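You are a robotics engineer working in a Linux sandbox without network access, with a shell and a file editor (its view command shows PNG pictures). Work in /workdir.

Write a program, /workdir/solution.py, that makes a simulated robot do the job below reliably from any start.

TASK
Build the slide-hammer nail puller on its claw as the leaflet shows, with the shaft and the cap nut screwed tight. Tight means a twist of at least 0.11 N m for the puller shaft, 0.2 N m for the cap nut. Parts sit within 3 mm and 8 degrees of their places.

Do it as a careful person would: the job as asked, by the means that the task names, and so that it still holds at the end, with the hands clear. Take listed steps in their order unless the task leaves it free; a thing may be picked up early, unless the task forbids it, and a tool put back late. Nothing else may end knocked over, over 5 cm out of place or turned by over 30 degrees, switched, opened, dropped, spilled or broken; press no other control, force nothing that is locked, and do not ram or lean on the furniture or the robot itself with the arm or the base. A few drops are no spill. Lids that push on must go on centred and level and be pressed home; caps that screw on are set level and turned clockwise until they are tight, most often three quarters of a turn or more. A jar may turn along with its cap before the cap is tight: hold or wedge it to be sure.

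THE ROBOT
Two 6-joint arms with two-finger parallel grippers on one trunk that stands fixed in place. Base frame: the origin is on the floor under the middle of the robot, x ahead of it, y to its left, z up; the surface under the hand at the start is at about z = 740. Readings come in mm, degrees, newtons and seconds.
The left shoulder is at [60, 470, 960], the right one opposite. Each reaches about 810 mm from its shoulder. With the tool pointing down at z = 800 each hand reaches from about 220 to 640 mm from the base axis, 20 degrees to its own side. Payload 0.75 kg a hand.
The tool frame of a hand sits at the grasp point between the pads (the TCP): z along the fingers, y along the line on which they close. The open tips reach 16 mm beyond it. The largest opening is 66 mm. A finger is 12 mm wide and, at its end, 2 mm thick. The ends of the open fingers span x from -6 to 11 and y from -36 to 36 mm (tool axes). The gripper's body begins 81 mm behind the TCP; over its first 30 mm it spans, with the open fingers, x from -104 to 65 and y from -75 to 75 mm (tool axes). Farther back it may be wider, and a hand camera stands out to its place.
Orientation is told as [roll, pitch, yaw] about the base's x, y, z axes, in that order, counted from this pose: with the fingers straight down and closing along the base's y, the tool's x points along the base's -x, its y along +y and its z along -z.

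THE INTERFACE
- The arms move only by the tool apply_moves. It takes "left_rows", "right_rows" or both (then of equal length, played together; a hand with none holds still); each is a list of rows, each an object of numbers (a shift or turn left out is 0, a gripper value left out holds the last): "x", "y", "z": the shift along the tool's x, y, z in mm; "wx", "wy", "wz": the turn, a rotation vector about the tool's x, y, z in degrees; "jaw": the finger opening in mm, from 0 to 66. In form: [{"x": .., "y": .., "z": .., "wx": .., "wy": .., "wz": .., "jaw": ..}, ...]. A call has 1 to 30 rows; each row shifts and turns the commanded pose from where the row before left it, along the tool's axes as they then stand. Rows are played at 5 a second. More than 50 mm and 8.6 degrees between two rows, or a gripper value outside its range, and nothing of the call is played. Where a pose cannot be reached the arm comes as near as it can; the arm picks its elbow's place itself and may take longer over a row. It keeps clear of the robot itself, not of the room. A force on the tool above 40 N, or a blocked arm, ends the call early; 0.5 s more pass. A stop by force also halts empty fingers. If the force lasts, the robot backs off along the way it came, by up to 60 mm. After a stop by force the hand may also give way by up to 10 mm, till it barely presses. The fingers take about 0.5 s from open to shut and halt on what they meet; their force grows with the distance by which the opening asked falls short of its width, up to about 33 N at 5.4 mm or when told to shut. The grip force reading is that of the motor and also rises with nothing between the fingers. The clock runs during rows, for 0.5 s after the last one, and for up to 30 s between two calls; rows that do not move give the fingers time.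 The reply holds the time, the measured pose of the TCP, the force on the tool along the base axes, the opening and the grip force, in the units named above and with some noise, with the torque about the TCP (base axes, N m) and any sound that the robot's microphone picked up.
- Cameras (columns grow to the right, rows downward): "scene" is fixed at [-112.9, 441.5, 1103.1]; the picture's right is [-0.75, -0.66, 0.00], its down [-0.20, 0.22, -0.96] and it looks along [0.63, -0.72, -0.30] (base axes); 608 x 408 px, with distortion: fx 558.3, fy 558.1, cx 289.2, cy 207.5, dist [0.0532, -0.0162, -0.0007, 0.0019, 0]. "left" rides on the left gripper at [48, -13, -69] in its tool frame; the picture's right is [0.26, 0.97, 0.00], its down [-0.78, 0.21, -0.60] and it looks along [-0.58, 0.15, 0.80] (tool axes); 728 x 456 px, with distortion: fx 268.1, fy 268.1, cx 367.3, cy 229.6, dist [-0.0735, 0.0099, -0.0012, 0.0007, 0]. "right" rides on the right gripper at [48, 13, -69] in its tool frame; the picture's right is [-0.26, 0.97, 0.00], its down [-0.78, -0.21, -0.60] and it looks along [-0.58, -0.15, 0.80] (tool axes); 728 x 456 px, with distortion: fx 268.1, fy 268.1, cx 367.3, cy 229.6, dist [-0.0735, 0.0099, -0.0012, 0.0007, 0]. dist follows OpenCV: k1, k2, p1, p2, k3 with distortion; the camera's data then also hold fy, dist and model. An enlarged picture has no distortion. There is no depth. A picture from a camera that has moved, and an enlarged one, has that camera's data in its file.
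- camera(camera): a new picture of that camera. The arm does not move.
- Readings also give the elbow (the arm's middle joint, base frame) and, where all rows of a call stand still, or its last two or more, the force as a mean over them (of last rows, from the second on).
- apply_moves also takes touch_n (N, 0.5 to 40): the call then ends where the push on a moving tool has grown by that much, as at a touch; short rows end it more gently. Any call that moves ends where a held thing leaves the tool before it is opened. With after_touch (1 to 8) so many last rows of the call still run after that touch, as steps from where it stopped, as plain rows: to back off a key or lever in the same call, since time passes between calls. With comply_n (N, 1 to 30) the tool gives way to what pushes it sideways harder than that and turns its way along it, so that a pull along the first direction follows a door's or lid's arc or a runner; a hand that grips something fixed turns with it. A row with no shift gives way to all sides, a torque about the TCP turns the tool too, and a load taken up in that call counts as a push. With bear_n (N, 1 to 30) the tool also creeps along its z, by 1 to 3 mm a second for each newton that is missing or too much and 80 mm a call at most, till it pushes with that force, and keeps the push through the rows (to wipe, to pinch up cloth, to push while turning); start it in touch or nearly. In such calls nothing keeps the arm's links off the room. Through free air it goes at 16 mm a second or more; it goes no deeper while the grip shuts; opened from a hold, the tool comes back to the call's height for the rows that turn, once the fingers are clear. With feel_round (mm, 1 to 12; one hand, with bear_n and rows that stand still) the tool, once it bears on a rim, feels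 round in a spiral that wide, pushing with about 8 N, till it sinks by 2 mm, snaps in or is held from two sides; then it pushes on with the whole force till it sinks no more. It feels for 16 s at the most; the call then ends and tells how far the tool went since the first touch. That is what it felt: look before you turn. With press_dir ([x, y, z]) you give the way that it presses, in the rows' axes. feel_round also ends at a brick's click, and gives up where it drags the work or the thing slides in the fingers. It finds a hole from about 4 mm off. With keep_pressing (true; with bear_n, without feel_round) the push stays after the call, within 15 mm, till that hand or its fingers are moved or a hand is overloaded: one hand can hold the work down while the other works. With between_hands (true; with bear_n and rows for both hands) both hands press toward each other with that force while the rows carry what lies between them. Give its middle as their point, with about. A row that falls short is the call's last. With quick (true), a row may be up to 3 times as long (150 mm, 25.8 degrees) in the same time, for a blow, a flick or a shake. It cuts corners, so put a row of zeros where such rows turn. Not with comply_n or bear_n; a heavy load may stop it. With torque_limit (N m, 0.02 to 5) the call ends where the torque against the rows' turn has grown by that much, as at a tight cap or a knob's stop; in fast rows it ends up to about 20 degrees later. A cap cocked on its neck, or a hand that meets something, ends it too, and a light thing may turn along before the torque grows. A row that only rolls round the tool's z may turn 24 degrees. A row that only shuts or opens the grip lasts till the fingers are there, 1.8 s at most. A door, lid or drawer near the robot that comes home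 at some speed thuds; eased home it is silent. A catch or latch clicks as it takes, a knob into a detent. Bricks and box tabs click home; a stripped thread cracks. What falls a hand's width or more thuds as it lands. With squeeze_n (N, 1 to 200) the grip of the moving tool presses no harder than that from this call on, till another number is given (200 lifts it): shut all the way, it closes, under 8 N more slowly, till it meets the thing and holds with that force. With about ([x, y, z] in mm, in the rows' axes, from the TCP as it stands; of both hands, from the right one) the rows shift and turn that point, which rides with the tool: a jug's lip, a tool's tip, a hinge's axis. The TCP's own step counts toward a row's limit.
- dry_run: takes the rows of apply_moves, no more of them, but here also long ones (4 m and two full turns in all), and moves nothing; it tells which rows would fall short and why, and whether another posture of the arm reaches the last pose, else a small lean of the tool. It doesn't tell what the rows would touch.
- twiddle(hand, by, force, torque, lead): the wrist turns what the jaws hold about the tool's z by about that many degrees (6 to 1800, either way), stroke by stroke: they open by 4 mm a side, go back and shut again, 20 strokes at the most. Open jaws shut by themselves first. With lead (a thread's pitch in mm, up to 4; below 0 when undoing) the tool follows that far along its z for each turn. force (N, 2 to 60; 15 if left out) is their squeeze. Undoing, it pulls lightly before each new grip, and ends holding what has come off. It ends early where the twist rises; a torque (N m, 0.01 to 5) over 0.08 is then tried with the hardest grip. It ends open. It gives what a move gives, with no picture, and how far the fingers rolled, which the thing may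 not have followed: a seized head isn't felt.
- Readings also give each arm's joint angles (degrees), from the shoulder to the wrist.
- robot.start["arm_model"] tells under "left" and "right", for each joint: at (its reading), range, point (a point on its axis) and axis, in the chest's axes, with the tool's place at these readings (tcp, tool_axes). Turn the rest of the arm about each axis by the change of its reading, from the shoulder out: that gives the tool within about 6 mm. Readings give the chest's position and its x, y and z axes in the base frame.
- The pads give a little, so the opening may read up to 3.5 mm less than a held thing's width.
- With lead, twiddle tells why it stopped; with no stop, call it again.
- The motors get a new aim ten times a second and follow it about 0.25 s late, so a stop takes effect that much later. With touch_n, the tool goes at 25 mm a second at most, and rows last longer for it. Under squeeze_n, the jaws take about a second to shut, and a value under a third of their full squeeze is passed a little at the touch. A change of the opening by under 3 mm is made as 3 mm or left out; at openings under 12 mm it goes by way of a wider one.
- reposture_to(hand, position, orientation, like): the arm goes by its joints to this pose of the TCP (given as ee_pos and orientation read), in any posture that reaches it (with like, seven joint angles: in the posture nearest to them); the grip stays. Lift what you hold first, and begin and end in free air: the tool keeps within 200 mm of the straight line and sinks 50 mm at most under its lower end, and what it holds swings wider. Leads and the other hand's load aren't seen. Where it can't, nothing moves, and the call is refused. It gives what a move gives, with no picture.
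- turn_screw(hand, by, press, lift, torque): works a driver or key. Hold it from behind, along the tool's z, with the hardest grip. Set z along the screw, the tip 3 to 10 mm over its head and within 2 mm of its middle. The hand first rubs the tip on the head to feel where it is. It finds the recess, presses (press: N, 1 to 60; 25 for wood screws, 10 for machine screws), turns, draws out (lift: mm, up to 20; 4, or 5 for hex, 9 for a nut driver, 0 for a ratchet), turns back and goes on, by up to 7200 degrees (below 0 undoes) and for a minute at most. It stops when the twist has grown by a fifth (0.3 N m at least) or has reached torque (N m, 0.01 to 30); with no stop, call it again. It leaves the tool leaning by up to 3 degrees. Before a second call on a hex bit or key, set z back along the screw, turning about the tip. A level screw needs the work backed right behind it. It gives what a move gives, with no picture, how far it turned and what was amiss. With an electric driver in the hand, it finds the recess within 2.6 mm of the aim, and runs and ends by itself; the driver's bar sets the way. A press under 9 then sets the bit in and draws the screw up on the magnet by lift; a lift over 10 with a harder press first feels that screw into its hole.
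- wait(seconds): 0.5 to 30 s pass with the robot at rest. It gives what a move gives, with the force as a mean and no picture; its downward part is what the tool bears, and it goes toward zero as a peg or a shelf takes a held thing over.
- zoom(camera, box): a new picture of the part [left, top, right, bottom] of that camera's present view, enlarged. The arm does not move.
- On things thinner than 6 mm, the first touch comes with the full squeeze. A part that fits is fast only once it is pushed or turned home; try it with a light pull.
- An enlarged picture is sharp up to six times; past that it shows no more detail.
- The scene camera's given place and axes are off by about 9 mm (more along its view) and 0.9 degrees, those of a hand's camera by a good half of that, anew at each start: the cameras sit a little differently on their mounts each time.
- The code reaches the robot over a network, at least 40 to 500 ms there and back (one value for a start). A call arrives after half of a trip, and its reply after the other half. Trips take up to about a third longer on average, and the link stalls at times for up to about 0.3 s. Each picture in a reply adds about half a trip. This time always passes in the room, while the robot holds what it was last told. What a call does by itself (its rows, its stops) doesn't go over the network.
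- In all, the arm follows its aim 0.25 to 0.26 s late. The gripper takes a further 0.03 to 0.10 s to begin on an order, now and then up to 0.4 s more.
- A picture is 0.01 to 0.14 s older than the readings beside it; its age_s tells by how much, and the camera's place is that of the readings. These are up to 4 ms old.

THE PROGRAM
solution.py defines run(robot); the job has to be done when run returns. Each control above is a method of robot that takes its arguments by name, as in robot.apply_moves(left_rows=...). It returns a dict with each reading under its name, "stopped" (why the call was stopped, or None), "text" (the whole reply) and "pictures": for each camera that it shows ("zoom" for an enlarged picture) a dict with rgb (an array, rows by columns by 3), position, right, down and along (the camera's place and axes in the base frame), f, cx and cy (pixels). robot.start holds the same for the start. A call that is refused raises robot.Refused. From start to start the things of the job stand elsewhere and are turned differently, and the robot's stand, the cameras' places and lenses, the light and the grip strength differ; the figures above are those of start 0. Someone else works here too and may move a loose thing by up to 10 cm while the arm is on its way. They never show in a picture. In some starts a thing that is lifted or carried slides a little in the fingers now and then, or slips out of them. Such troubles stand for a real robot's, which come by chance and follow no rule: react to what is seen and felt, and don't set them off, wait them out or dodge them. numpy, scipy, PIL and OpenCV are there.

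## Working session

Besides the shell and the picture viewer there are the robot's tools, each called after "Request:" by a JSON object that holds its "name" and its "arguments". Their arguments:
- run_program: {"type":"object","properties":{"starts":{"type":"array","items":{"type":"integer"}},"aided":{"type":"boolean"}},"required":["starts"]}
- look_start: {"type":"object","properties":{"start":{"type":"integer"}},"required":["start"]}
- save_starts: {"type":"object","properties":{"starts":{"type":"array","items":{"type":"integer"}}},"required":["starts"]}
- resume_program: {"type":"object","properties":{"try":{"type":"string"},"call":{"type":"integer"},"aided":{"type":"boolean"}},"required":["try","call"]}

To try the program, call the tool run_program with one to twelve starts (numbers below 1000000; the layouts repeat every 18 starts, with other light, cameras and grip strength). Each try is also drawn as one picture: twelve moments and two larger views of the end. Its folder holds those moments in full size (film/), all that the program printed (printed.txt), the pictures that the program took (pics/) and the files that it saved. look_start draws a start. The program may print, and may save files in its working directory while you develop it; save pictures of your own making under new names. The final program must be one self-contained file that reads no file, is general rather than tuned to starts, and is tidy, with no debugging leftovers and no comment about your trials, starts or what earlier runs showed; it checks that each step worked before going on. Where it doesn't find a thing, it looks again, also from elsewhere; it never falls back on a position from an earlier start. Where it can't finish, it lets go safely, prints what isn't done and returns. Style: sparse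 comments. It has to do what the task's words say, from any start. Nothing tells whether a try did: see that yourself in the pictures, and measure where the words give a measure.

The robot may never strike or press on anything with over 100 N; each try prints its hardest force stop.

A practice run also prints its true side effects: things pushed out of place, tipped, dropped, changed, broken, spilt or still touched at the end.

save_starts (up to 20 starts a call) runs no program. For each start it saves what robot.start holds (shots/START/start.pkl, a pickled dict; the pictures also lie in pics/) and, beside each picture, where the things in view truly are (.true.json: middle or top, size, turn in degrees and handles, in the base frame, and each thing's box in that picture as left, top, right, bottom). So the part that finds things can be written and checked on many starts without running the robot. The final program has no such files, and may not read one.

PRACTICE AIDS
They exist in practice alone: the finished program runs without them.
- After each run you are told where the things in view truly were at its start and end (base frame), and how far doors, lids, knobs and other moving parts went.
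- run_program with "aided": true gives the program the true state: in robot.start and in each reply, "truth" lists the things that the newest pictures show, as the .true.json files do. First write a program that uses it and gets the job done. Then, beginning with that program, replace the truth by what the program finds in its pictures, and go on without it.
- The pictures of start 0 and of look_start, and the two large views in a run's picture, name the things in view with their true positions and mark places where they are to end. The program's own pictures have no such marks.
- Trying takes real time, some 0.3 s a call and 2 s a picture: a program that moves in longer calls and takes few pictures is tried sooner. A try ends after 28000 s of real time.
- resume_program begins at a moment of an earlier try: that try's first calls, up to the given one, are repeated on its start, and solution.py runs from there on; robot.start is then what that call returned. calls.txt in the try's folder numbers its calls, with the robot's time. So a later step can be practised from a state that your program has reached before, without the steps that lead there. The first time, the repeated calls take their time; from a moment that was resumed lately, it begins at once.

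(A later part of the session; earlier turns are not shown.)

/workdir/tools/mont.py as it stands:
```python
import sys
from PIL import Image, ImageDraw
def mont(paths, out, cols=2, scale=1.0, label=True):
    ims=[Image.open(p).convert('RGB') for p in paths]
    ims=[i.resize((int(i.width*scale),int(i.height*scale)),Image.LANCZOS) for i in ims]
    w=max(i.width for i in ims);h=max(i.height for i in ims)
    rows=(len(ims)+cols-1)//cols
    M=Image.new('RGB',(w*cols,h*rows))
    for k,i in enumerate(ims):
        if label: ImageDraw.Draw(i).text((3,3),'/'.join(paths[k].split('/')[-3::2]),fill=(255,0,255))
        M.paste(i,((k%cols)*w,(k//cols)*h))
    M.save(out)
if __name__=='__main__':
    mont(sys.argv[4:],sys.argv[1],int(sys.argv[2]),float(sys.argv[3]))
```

View /tmp/a.png

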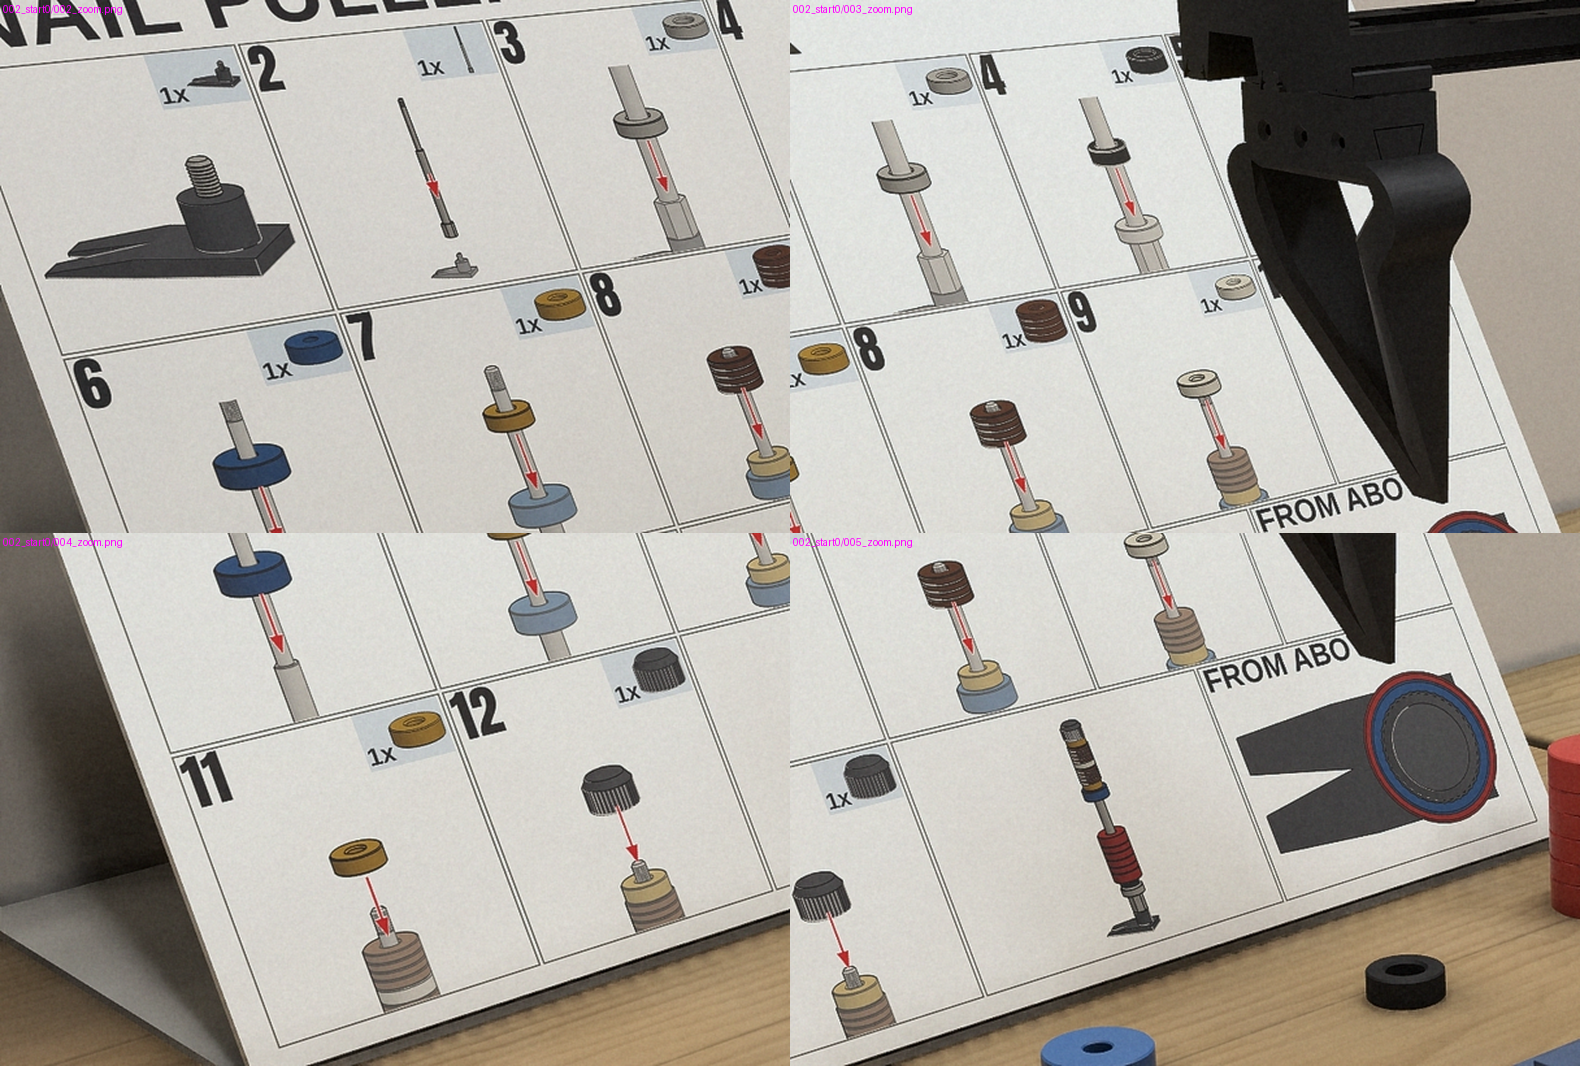

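View /tmp/b.png

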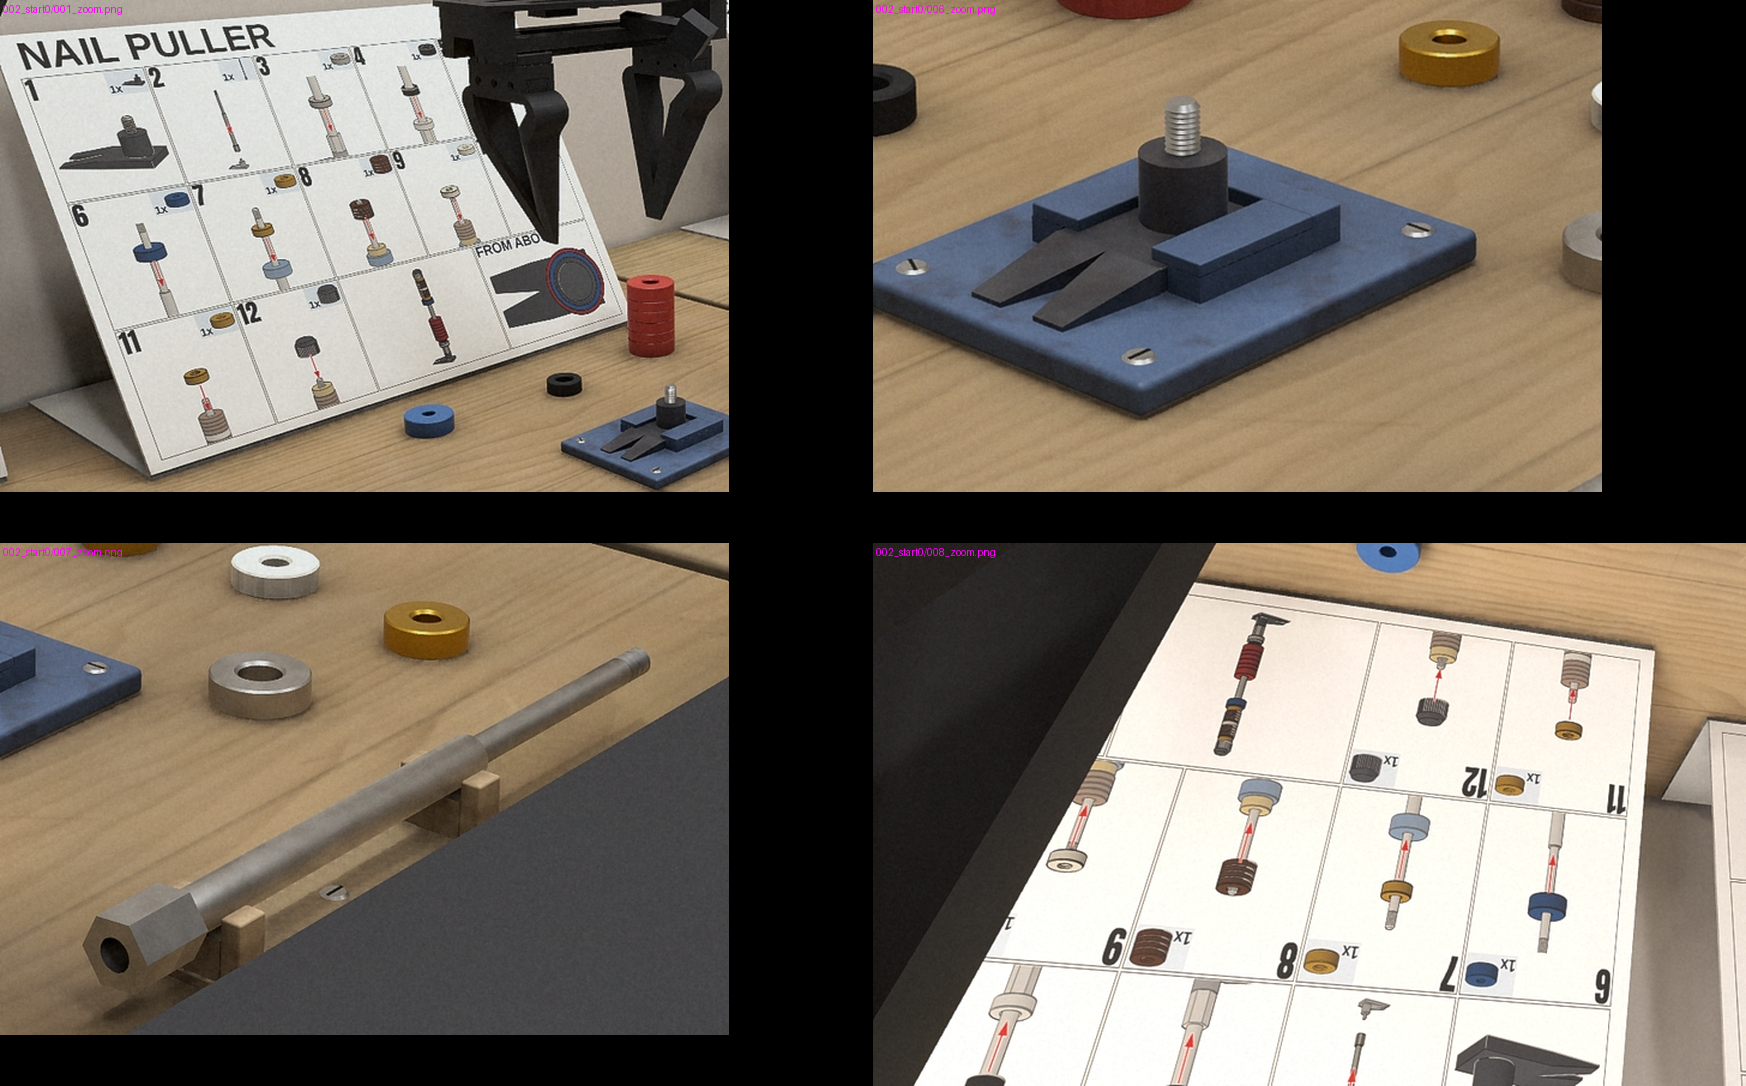

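```bash
cd /workdir; python3 tools/mont.py /tmp/a.png 3 1.0 shots/{0,1,2,3,4,5,6,7,8}/pics/000_scene.png; python3 tools/mont.py /tmp/b.png 3 1.0 shots/{9,10,11,12,13,14,15,16,17}/pics/000_scene.png
cat > tools/lay.py <<'E'
import pickle,json,sys
for s in range(18):
    st=pickle.load(open(f'shots/{s}/start.pkl','rb'))
    T={}
    for c in('scene','left','right'):
        for t in json.load(open(f'shots/{s}/pics/000_{c}.true.json'))['things']:
            T[(t['name'],tuple(t['centre']))]=t
    print(s,st['left_ee_pos'],st['right_ee_pos'],st['chest position'],st['pictures']['scene']['position'],st['pictures']['scene']['along'])
    print('   ','; '.join(f"{k[0]} {[int(x) for x in k[1]]}"+(f" yaw{t['yaw']} {t['size']}" if k[0].startswith('puller') else '') for k,t in sorted(T.items())))
E
python3 tools/lay.py
```

```text
0 [351.7, 9.2, 954.9] [302.4, -357.3, 1005.3] [-0.1, 0.1, 960.1] [-112.9  441.5 1103.1] [ 0.6308 -0.7172 -0.296 ]
    anvil ring [377, -218, 744]; brass ferrule [364, -285, 744]; brass ferrule [489, -289, 744]; cap nut [343, -17, 750]; leather grip [341, 50, 749]; leather grip [487, -355, 749]; pins [405, 175, 749]; puller claw [450, -131, 765] yaw-90.0 [66.0, 32.0, 34.0]; puller shaft [286, -161, 760] yaw180.0 [17.0, 20.0, 231.0]; rubber buffer [576, -166, 745]; sliding weight [591, -274, 769]; stop collar [591, -56, 746]; tote end [410, -519, 827]; tote end [410, -477, 827]; wax [315, 175, 749]; white spacer [429, -294, 744]
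1 [349.5, 45.5, 955.2] [357.8, -215.2, 1062.8] [-0.0, 0.1, 960.0] [ 153.7  963.4 1355.4] [ 0.1991 -0.8895 -0.4113]
    anvil ring [340, -312, 744]; brads [495, 220, 749]; brass ferrule [481, 149, 744]; brass ferrule [587, -120, 744]; cap nut [342, -97, 750]; leather grip [543, -265, 749]; leather grip [570, -45, 749]; pins [405, 225, 749]; puller claw [450, -81, 765] yaw-90.0 [66.0, 32.0, 34.0]; puller shaft [286, -111, 760] yaw180.0 [17.0, 20.0, 231.0]; rubber buffer [555, 87, 745]; sliding weight [419, 24, 769]; stop collar [410, -229, 746]; tote end [410, -427, 827]; wax [315, 225, 749]; white spacer [337, -223, 744]
2 [344.7, 75.5, 1003.0] [352.7, -292.0, 1079.5] [0.2, -0.1, 960.0] [ -31.1 -751.8 1226.9] [ 0.5076  0.7474 -0.4286]
    anvil ring [595, -302, 744]; blue card box right front ear [324, 269, 741]; brads [495, 170, 749]; brass ferrule [348, -178, 744]; brass ferrule [491, 76, 744]; cap nut [425, 14, 750]; leather grip [287, 61, 749]; leather grip [447, -344, 749]; pins [405, 175, 749]; puller shaft [286, -161, 760] yaw180.0 [17.0, 20.0, 231.0]; rubber buffer [534, -66, 745]; sliding weight [430, -274, 769]; stop collar [346, -9, 746]; tote end [410, -477, 827]; wax [315, 175, 749]; white spacer [463, -40, 744]
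3 [288.1, -14.7, 1033.0] [327.3, -372.4, 1042.6] [0.1, 0.0, 960.2] [ -35.7 -724.7 1217.1] [ 0.5389  0.7393 -0.4037]
    anvil ring [348, -203, 744]; brass ferrule [491, -281, 744]; brass ferrule [493, -229, 744]; cap nut [284, 42, 750]; cross divider [410, -553, 770]; cross divider [410, -511, 770]; leather grip [437, -290, 749]; leather grip [466, 18, 749]; puller claw [450, -81, 765] yaw-90.0 [66.0, 32.0, 34.0]; puller shaft [286, -111, 760] yaw180.0 [17.0, 20.0, 231.0]; rubber buffer [415, -226, 745]; sliding weight [552, -125, 769]; stop collar [295, 152, 746]; tote end [410, -469, 827]; tote end [410, -427, 827]; white spacer [322, -263, 744]
4 [287.0, 34.5, 1039.5] [352.6, -223.5, 985.9] [-0.1, -0.2, 960.0] [ 123.4  659.4 1133.4] [ 0.369  -0.8807 -0.2972]
    anvil ring [489, 46, 744]; brass ferrule [379, -116, 744]; brass ferrule [397, 30, 744]; cap nut [423, -280, 750]; cross divider [410, -511, 770]; leather grip [455, -195, 749]; leather grip [458, 139, 749]; puller claw [450, -81, 765] yaw-90.0 [66.0, 32.0, 34.0]; puller shaft [286, -111, 760] yaw180.0 [17.0, 20.0, 231.0]; rubber buffer [563, -147, 745]; sliding weight [559, -205, 769]; stop collar [548, 100, 746]; tote end [410, -469, 827]; tote end [410, -427, 827]; wax [315, 225, 749]; white spacer [335, -58, 744]
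5 [349.5, 42.6, 955.4] [350.6, -226.6, 996.4] [0.0, 0.2, 960.0] [ 281.5  620.2 1184.2] [ 0.1925 -0.8964 -0.3992]
    anvil ring [522, -183, 744]; brads [495, 220, 749]; brass ferrule [533, -108, 744]; brass ferrule [588, -116, 744]; cap nut [346, 96, 750]; leather grip [407, 42, 749]; leather grip [513, 29, 749]; pins [405, 225, 749]; puller claw [450, -81, 765] yaw-90.0 [66.0, 32.0, 34.0]; puller shaft [286, -110, 760] yaw-180.0 [17.0, 20.0, 231.0]; rubber buffer [436, 119, 745]; sliding weight [460, -252, 769]; stop collar [369, -14, 746]; tote end [410, -427, 827]; wax [315, 225, 749]; white spacer [535, -277, 744]
6 [345.0, 74.8, 1015.5] [416.9, -342.5, 1024.0] [0.1, 0.1, 960.1] [-123.6  453.3 1201.2] [ 0.6323 -0.6768 -0.3771]
    anvil ring [340, -77, 744]; brass ferrule [491, -287, 744]; brass ferrule [567, -113, 744]; cap nut [344, 59, 750]; cross divider [410, -511, 770]; leather grip [385, -219, 749]; leather grip [397, 13, 749]; pins [405, 225, 749]; puller shaft [286, -111, 760] yaw180.0 [17.0, 20.0, 231.0]; rubber buffer [449, 67, 745]; sliding weight [585, -219, 769]; stop collar [521, 35, 746]; tote end [410, -469, 827]; tote end [410, -427, 827]; wax [315, 225, 749]; white spacer [518, 110, 744]
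7 [288.7, 23.2, 1046.7] [370.0, -272.0, 1020.5] [0.1, 0.0, 960.2] [ 281.4  683.  1044.4] [ 0.1542 -0.9689 -0.1935]
    anvil ring [591, -147, 744]; brass ferrule [388, 5, 744]; brass ferrule [461, 16, 744]; cap nut [470, -230, 750]; cross divider [410, -511, 770]; leather grip [578, -70, 749]; leather grip [582, 13, 749]; puller claw [450, -81, 765] yaw-90.0 [66.0, 32.0, 34.0]; puller shaft [286, -111, 760] yaw180.0 [17.0, 20.0, 231.0]; rubber buffer [399, 92, 745]; sliding weight [538, -254, 769]; stop collar [528, 67, 746]; tote end [410, -469, 827]; tote end [410, -427, 827]; wax [315, 225, 749]; white spacer [349, -183, 744]
8 [351.6, 15.0, 954.8] [424.1, -320.8, 1018.4] [0.1, -0.1, 960.1] [  80.1  976.7 1154.1] [ 0.2556 -0.9411 -0.2215]
    anvil ring [552, -237, 744]; brass ferrule [317, 41, 744]; brass ferrule [410, -115, 744]; cap nut [510, 76, 750]; leather grip [383, -189, 749]; leather grip [535, -298, 749]; pins [455, 175, 749]; puller claw [500, -131, 765] yaw-90.0 [66.0, 32.0, 34.0]; puller shaft [336, -161, 760] yaw180.0 [17.0, 20.0, 231.0]; rubber buffer [513, -46, 745]; sliding weight [423, -306, 769]; stop collar [436, -243, 746]; tote end [460, -519, 827]; tote end [460, -477, 827]; wax [365, 175, 749]; white spacer [499, -241, 744]
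9 [351.8, -7.9, 953.7] [348.2, -363.6, 1047.6] [-0.1, 0.1, 960.0] [  63.8 -918.  1097.7] [ 0.4197  0.8648 -0.2756]
    anvil ring [272, -298, 744]; brass ferrule [351, -111, 744]; brass ferrule [504, -254, 744]; cap nut [359, 16, 750]; leather grip [587, -88, 749]; leather grip [593, -229, 749]; pins [405, 175, 749]; puller claw [450, -131, 765] yaw-90.0 [66.0, 32.0, 34.0]; puller shaft [286, -161, 760] yaw180.0 [17.0, 20.0, 231.0]; rubber buffer [233, -211, 745]; sliding weight [462, -326, 769]; stop collar [535, -5, 746]; tote end [410, -519, 827]; tote end [410, -477, 827]; wax [315, 175, 749]; white spacer [458, -27, 744]
10 [349.0, 50.8, 1009.1] [445.0, -322.4, 1027.5] [-0.1, 0.1, 959.9] [ 177.6  775.6 1103.7] [ 0.2417 -0.9283 -0.2826]
    anvil ring [253, 85, 744]; brass ferrule [451, -230, 744]; brass ferrule [546, -89, 744]; cap nut [354, -32, 750]; leather grip [370, 134, 749]; leather grip [548, -27, 749]; pins [405, 225, 749]; puller claw [450, -81, 765] yaw-90.0 [66.0, 32.0, 34.0]; puller shaft [286, -111, 760] yaw180.0 [17.0, 20.0, 231.0]; rubber buffer [496, 56, 745]; sliding weight [354, -168, 769]; stop collar [574, 215, 746]; tote end [410, -469, 827]; tote end [410, -427, 827]; wax [315, 225, 749]; white spacer [536, -189, 744]
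11 [342.2, 86.7, 997.7] [428.1, -393.6, 1074.5] [-0.1, -0.1, 960.1] [-259.   468.4 1079.5] [ 0.6742 -0.712  -0.1964]
    anvil ring [445, -271, 744]; brads [495, 220, 749]; brass ferrule [560, -87, 744]; cap nut [331, 23, 750]; leather grip [537, 56, 749]; leather grip [552, -155, 749]; pins [405, 225, 749]; puller claw [450, -81, 765] yaw-90.0 [66.0, 32.0, 34.0]; puller shaft [286, -111, 760] yaw180.0 [17.0, 20.0, 231.0]; rubber buffer [529, 3, 745]; sliding weight [421, -201, 769]; stop collar [497, 117, 746]; tote end [410, -469, 827]; tote end [410, -427, 827]; wax [315, 225, 749]; white spacer [451, 59, 744]
12 [346.5, 68.0, 1028.3] [381.3, -349.6, 1020.3] [0.0, 0.2, 960.1] [-125.5  498.5 1122.3] [ 0.5861 -0.7345 -0.342 ]
    anvil ring [338, -244, 744]; brass ferrule [426, 123, 744]; brass ferrule [590, -208, 744]; cap nut [507, -294, 750]; cross divider [410, -553, 770]; cross divider [410, -511, 770]; leather grip [288, 144, 749]; leather grip [467, 48, 749]; puller shaft [286, -111, 760] yaw180.0 [17.0, 20.0, 231.0]; rubber buffer [411, -273, 745]; sliding weight [487, -209, 769]; stop collar [364, -133, 746]; tote end [410, -469, 827]; tote end [410, -427, 827]; wax [315, 225, 749]; white spacer [572, -95, 744]
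13 [352.2, 18.5, 987.7] [351.2, -226.1, 1062.3] [-0.0, -0.2, 959.9] [ 234.7  652.  1181.8] [ 0.1844 -0.8938 -0.4088]
    anvil ring [499, -243, 744]; brads [495, 220, 749]; brass ferrule [376, 132, 744]; brass ferrule [516, 12, 744]; cap nut [420, -272, 750]; leather grip [518, -189, 749]; leather grip [557, 128, 749]; pins [405, 225, 749]; puller claw [450, -81, 765] yaw-90.0 [66.0, 32.0, 34.0]; puller shaft [286, -110, 760] yaw-180.0 [17.0, 20.0, 231.0]; rubber buffer [342, -108, 745]; sliding weight [432, -202, 769]; stop collar [413, 35, 746]; tote end [410, -427, 827]; wax [315, 225, 749]; white spacer [589, -218, 744]
14 [345.0, 75.7, 986.3] [347.9, -230.9, 979.6] [-0.1, 0.1, 960.0] [   40.2 -1161.8  1135.4] [ 0.3027  0.9269 -0.2218]
    anvil ring [368, -116, 744]; brass ferrule [384, 101, 744]; brass ferrule [560, -4, 744]; cap nut [405, 15, 750]; leather grip [364, -222, 749]; leather grip [436, 77, 749]; pins [405, 225, 749]; puller claw [450, -81, 765] yaw-90.0 [66.0, 32.0, 34.0]; puller shaft [286, -110, 760] yaw-180.0 [17.0, 20.0, 231.0]; rubber buffer [481, -288, 745]; sliding weight [566, -203, 769]; stop collar [279, 44, 746]; tote end [410, -469, 827]; tote end [410, -427, 827]; wax [315, 225, 749]; white spacer [573, -279, 744]
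15 [261.2, 126.6, 1086.4] [329.8, -126.8, 1027.3] [-0.0, -0.2, 960.1] [  15.7 1053.1 1187. ] [ 0.4115 -0.8734 -0.2602]
    anvil ring [439, 15, 744]; brass ferrule [441, -133, 744]; brass ferrule [569, -192, 744]; cap nut [478, 171, 750]; cross divider [510, -411, 770]; leather grip [505, 107, 749]; leather grip [569, 188, 749]; puller claw [550, 19, 765] yaw-90.0 [66.0, 32.0, 34.0]; puller shaft [386, -11, 760] yaw180.0 [17.0, 20.0, 231.0]; rubber buffer [499, -99, 745]; sliding weight [642, 89, 769]; stop collar [356, 204, 746]; tote end [510, -369, 827]; tote end [510, -327, 827]; wax [415, 325, 749]; white spacer [438, 68, 744]
16 [278.7, 79.0, 1046.8] [335.0, -250.6, 1070.9] [-0.0, -0.0, 960.2] [ 244.4  704.5 1180.4] [ 0.2244 -0.8963 -0.3826]
    anvil ring [485, 81, 744]; brass ferrule [467, -149, 744]; brass ferrule [570, -142, 744]; cap nut [415, 78, 750]; cross divider [460, -461, 770]; leather grip [306, 174, 749]; leather grip [584, 72, 749]; puller claw [500, -31, 765] yaw-90.0 [66.0, 32.0, 34.0]; puller shaft [336, -60, 760] yaw-180.0 [17.0, 20.0, 231.0]; rubber buffer [499, 171, 745]; sliding weight [393, -115, 769]; stop collar [557, 184, 746]; tote end [460, -419, 827]; tote end [460, -377, 827]; wax [365, 275, 749]; white spacer [377, -250, 744]
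17 [348.2, 59.7, 989.6] [376.5, -267.1, 1063.0] [0.1, -0.1, 960.2] [  55.7 -835.8 1183.5] [ 0.3335  0.8604 -0.3853]
    anvil ring [410, -270, 744]; blue card box right front ear [324, 269, 741]; brads [495, 170, 749]; brass ferrule [340, 110, 744]; brass ferrule [550, -182, 744]; cap nut [497, -37, 750]; leather grip [283, 2, 749]; leather grip [562, -115, 749]; pins [405, 175, 749]; puller claw [450, -131, 765] yaw-90.0 [66.0, 32.0, 34.0]; puller shaft [286, -161, 760] yaw180.0 [17.0, 20.0, 231.0]; rubber buffer [430, -30, 745]; sliding weight [275, -329, 769]; stop collar [482, -324, 746]; wax [315, 175, 749]; white spacer [362, -17, 744]
```

View /tmp/a.png

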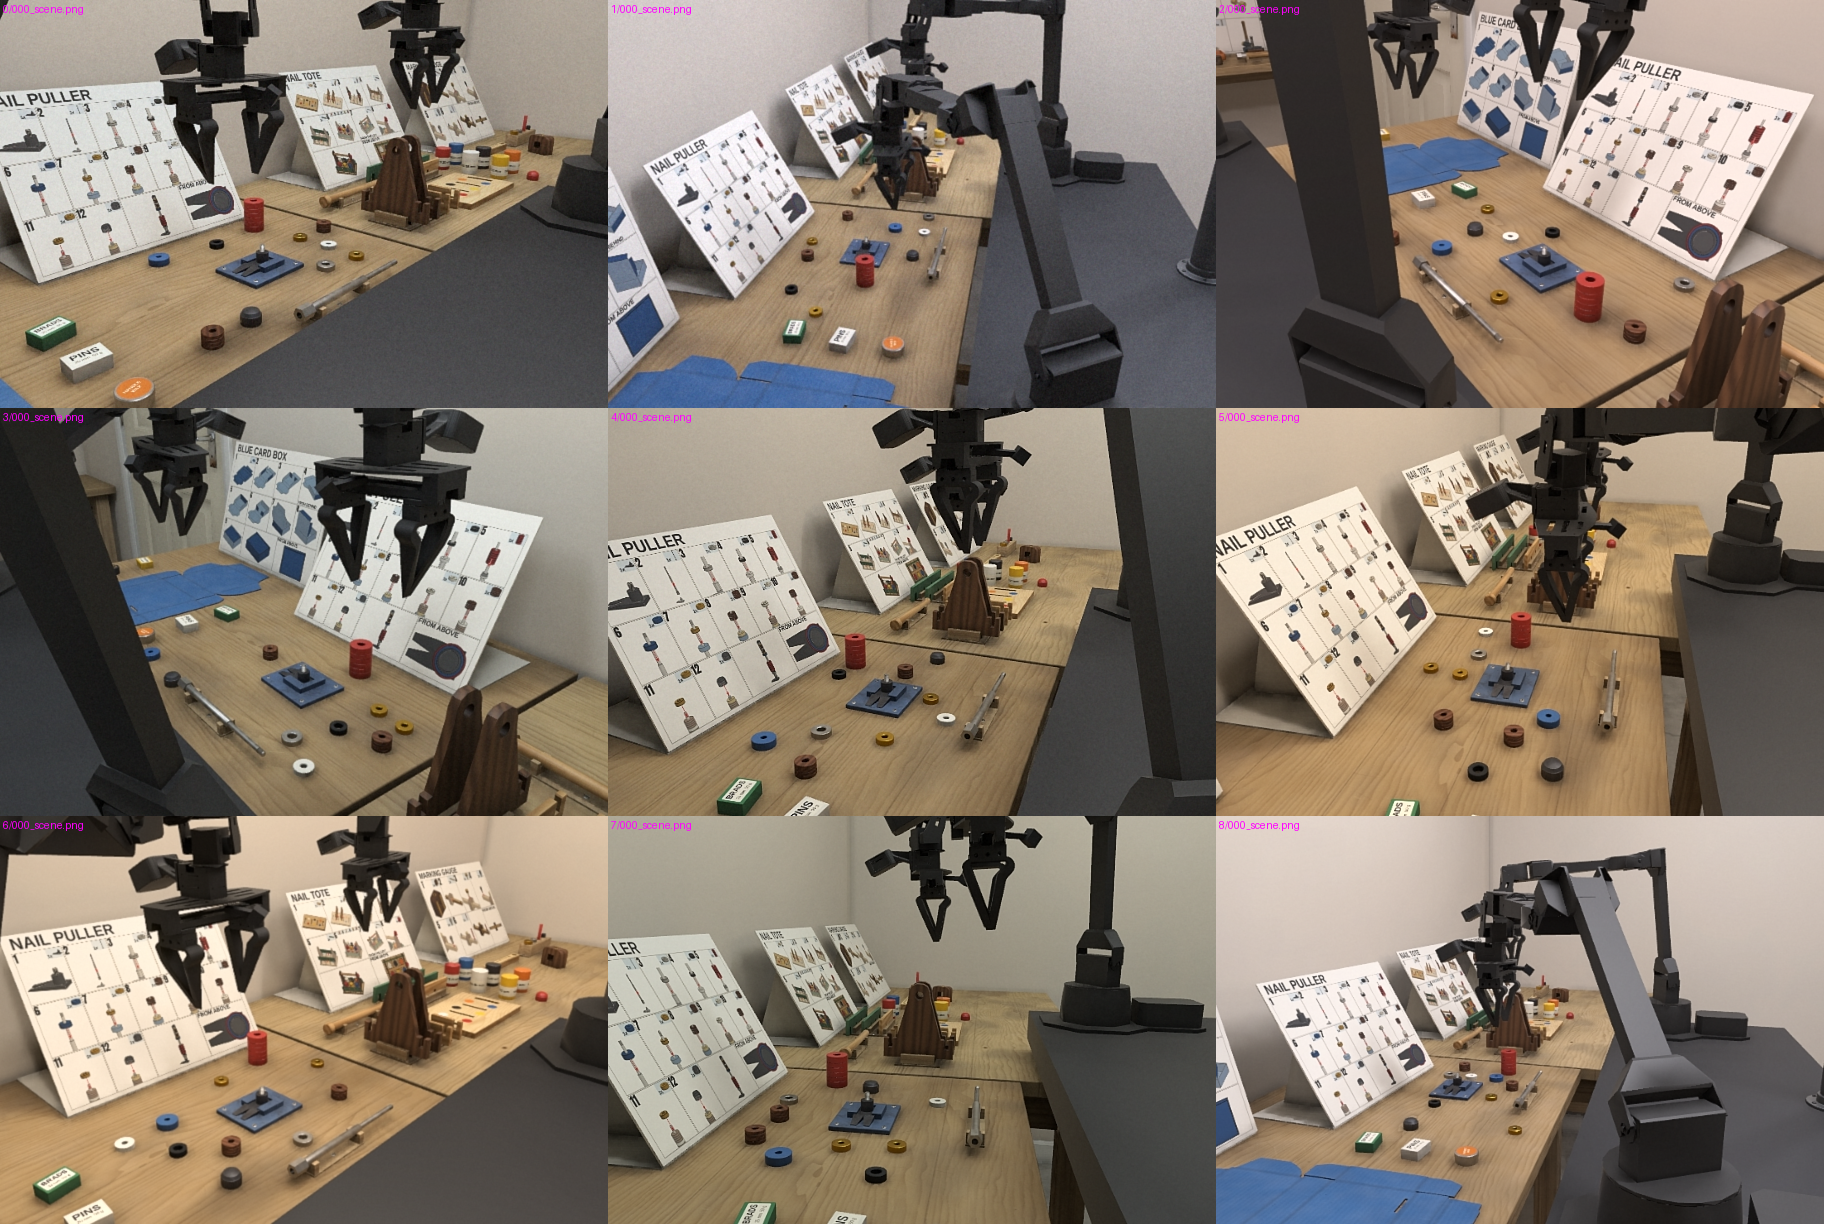

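View /tmp/b.png

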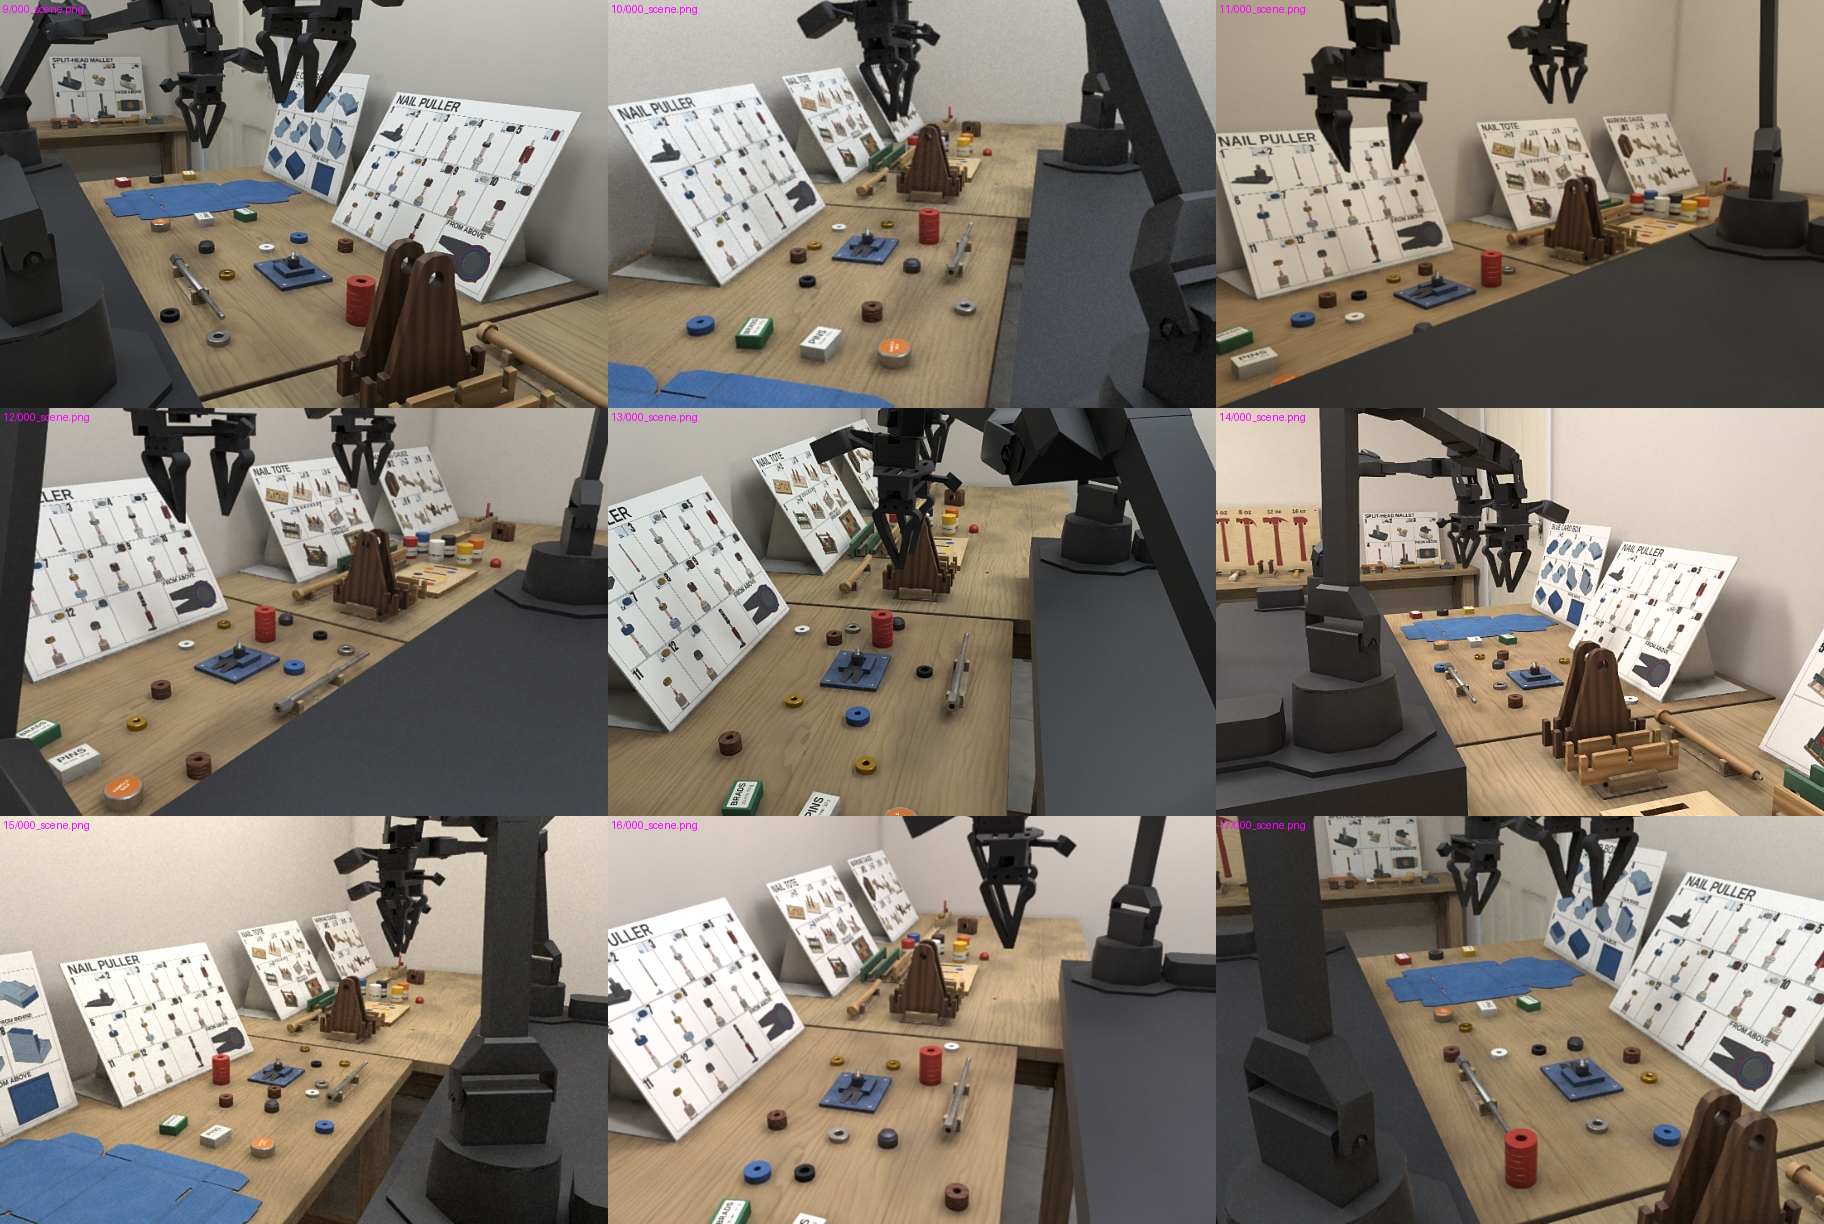

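```bash
cd /workdir
cat > solution.py <<'E'
import numpy as np, time
from scipy.spatial.transform import Rotation as Rot
np.set_printoptions(precision=2, suppress=True, linewidth=200)
R0=np.diag([-1.,1,-1])
def pose(r,h):
    return np.array(r[h+'_ee_pos']), Rot.from_euler('xyz',r[h+'_orientation'],degrees=True).as_matrix()@R0
def show(r,h,t=''):
    print(t,r['time'],r[h+'_ee_pos'],r[h+'_orientation'],r[h+'_wrist_force'],r[h+'_wrist_torque'],r[h+'_joint angles'],r[h+'_opening'],r['stopped'],list(r['pictures']) if 'pictures' in r else None)
def run(robot):
    s=robot.start
    print(s['pictures']['left'].keys())
    show(s,'right')
    t=time.time()
    r=robot.apply_moves(right_rows=[{'x':-20}]*3); print(r['text']); print(r.keys()); show(r,'right','x-60'); print(time.time()-t)
    for i in range(3):
        r=robot.apply_moves(right_rows=[{'x':0}]); show(r,'right','zero')
    for i in range(8):
        r=robot.apply_moves(right_rows=[{'y':0.5}]); show(r,'right','y+.5')
    for i in range(10):
        r=robot.apply_moves(right_rows=[{'y':-0.5}]); show(r,'right','y-.5')
    for i in range(10):
        r=robot.apply_moves(right_rows=[{'z':-1}]); show(r,'right','z-1')
    for i in range(10):
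        r=robot.apply_moves(right_rows=[{'z':1}]); show(r,'right','z+1')
    r=robot.wait(seconds=2); show(r,'right','wait'); print(r['text'])
    print(robot.dry_run(right_rows=[{'x':-500}]))
    print(robot.dry_run(right_rows=[{'x':-50}]))
    r=robot.zoom(camera='scene',box=[150,0,300,200])
    r=robot.camera(camera='right'); print(r['text']); print(r.keys())
E
```

```text
(no output)
```

Request:
{"name": "run_program", "arguments": {"starts": [0]}}

```text
start 0: the program ran to its end; ended at 40 s after 47 calls; force stops 0; side effects: none; picture: runs/003_start0/film.png
truly, at the start (base frame, mm): anvil ring middle [377.0, -218.0, 744.0], turned -48.0 degrees; rubber buffer middle [576.0, -166.0, 745.0], turned 172.0 degrees; sliding weight middle [591.0, -274.0, 769.0], turned -4.0 degrees; stop collar middle [591.0, -56.0, 746.0], turned -120.0 degrees; brass ferrule middle [364.0, -285.0, 744.0], turned -63.0 degrees; leather grip middle [341.0, 50.0, 749.0], turned -34.0 degrees; white spacer middle [429.0, -294.0, 744.0], turned 81.0 degrees; leather grip middle [487.0, -355.0, 749.0], turned -12.0 degrees; brass ferrule middle [489.0, -289.0, 744.0], turned 21.0 degrees; puller shaft middle [286.0, -161.0, 760.0], turned 180.0 degrees; cap nut middle [343.0, -17.0, 750.0], turned 81.0 degrees; tote end middle [410.0, -477.0, 827.0], turned -90.0 degrees; puller claw middle [450.0, -131.0, 765.0], turned -90.0 degrees; wax middle [315.0, 175.0, 749.0], turned -78.0 degrees; pins middle [405.0, 175.0, 749.0], turned -95.0 degrees; tote end middle [410.0, -519.0, 827.0], turned -90.0 degrees
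truly, at the end (base frame, mm): anvil ring middle [377.0, -218.0, 744.0], turned -48.0 degrees; rubber buffer middle [576.0, -166.0, 745.0], turned 172.0 degrees; sliding weight middle [591.0, -274.0, 769.0], turned -4.0 degrees; stop collar middle [591.0, -56.0, 746.0], turned -120.0 degrees; brass ferrule middle [364.0, -285.0, 744.0], turned -63.0 degrees; leather grip middle [341.0, 50.0, 749.0], turned -34.0 degrees; white spacer middle [429.0, -294.0, 744.0], turned 81.0 degrees; leather grip middle [487.0, -355.0, 749.0], turned -12.0 degrees; brass ferrule middle [489.0, -289.0, 744.0], turned 21.0 degrees; puller shaft middle [286.0, -161.0, 760.0], turned 180.0 degrees; cap nut middle [343.0, -17.0, 750.0], turned 81.0 degrees; tote end middle [410.0, -477.0, 827.0], turned -90.0 degrees; tote end middle [410.0, -519.0, 827.0], turned -90.0 degrees; puller claw middle [450.0, -131.0, 765.0], turned -90.0 degrees; wax middle [315.0, 175.0, 749.0], turned -78.0 degrees; pins middle [405.0, 175.0, 749.0], turned -95.0 degrees
 [-0.5, 1.3, 0.2] [0.1, 1.0, -0.4] [-0.05, 0.04, -0.02] [20.6, -5.2, 0.0, 105.6, 0.0, 80.9, 20.3] 66.1 None []
z+1 31.5 [362.6, -356.4, 1009.9] [-0.4, 1.1, 0.2] [0.7, 1.3, 1.5] [-0.01, 0.02, 0.0] [20.6, -5.2, 0.0, 105.6, 0.0, 80.8, 20.3] 66.1 None []
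z+1 32.4 [363.1, -356.2, 1009.8] [-0.3, 0.9, 0.2] [1.3, 1.1, 1.7] [-0.08, 0.02, -0.05] [20.6, -5.2, 0.0, 105.6, 0.0, 80.6, 20.3] 66.1 None []
z+1 33.2 [363.3, -356.3, 1009.3] [-0.3, 0.9, 0.2] [1.6, 0.6, 1.0] [-0.08, 0.03, -0.04] [20.5, -5.2, 0.0, 105.8, 0.0, 80.4, 20.3] 66.1 None []
z+1 34.1 [363.0, -356.3, 1008.5] [-0.3, 0.8, 0.2] [2.3, 0.3, 1.2] [-0.04, 0.02, -0.03] [20.5, -5.2, 0.0, 105.9, 0.0, 80.2, 20.3] 66.1 None []
z+1 35.0 [363.8, -356.1, 1008.2] [-0.2, 0.6, 0.2] [1.3, 0.6, 1.1] [-0.03, 0.05, 0.01] [20.5, -5.2, 0.0, 106.0, 0.0, 79.9, 20.3] 66.1 None []
z+1 35.8 [363.6, -356.5, 1006.9] [-0.2, 0.7, 0.2] [2.3, 0.5, 2.3] [-0.03, 0.04, -0.02] [20.5, -5.2, 0.0, 106.2, 0.0, 79.7, 20.3] 66.1 None []
z+1 36.7 [363.8, -356.4, 1006.6] [-0.2, 0.6, 0.2] [2.1, 1.4, 0.8] [-0.03, 0.01, 0.0] [20.5, -5.2, 0.0, 106.3, 0.0, 79.6, 20.3] 66.1 None []
wait 39.3 [363.7, -356.3, 1006.3] [-0.2, 0.6, 0.2] [1.9, 1.0, 2.0] [-0.01, 0.08, -0.05] [20.5, -5.2, 0.0, 106.3, 0.0, 79.6, 20.3] 66.1 None []
time: 39.3
left_ee_pos: [351.7, 9.3, 954.7]
left_orientation: [1.1, 1.1, -0.3]
left_wrist_force: [0.2, 0.7, 0.5]
left_mean force: [-0.2, 0.23, -0.18]
left_wrist_torque: [-0.03, -0.03, 0.01]
left_opening: 66.1
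left_grasp_force: 0.0
left_joint angles: [57.5, 44.1, 0.0, 42.0, 0.3, 95.4, 57.2]
left_elbow: [194.7, 257.8, 1134.0]
right_ee_pos: [363.7, -356.3, 1006.3]
right_orientation: [-0.2, 0.6, 0.2]
right_wrist_force: [1.9, 1.0, 2.0]
right_mean force: [1.04, 1.06, 1.42]
right_wrist_torque: [-0.01, 0.08, -0.05]
right_opening: 66.1
right_grasp_force: 0.0
right_joint angles: [20.5, -5.2, 0.0, 106.3, 0.0, 79.6, 20.3]
right_elbow: [89.9, -458.9, 1263.9]
chest position: [-0.1, 0.1, 960.1]
chest axes: [[1.0, 0.0, 0.0], [0.0, 1.0, 0.0], [0.0, 0.0, 1.0]]
{'stopped': None, 'text': 'right hand would fall short: row 1 (row 1: the arm is stretched; short by 263.0 mm and 0.0 degrees; no clear posture reaches the last pose from here)', 'right hand would fall short': 'row 1 (row 1: the arm is stretched; short by 263.0 mm and 0.0 degrees; no clear posture reaches the last pose from here)', 'pictures': {}}
{'stopped': None, 'text': 'every row is in reach', 'every row is in reach': '', 'pictures': {}}
taken
dict_keys(['stopped', 'text', 'taken', 'pictures'])
```

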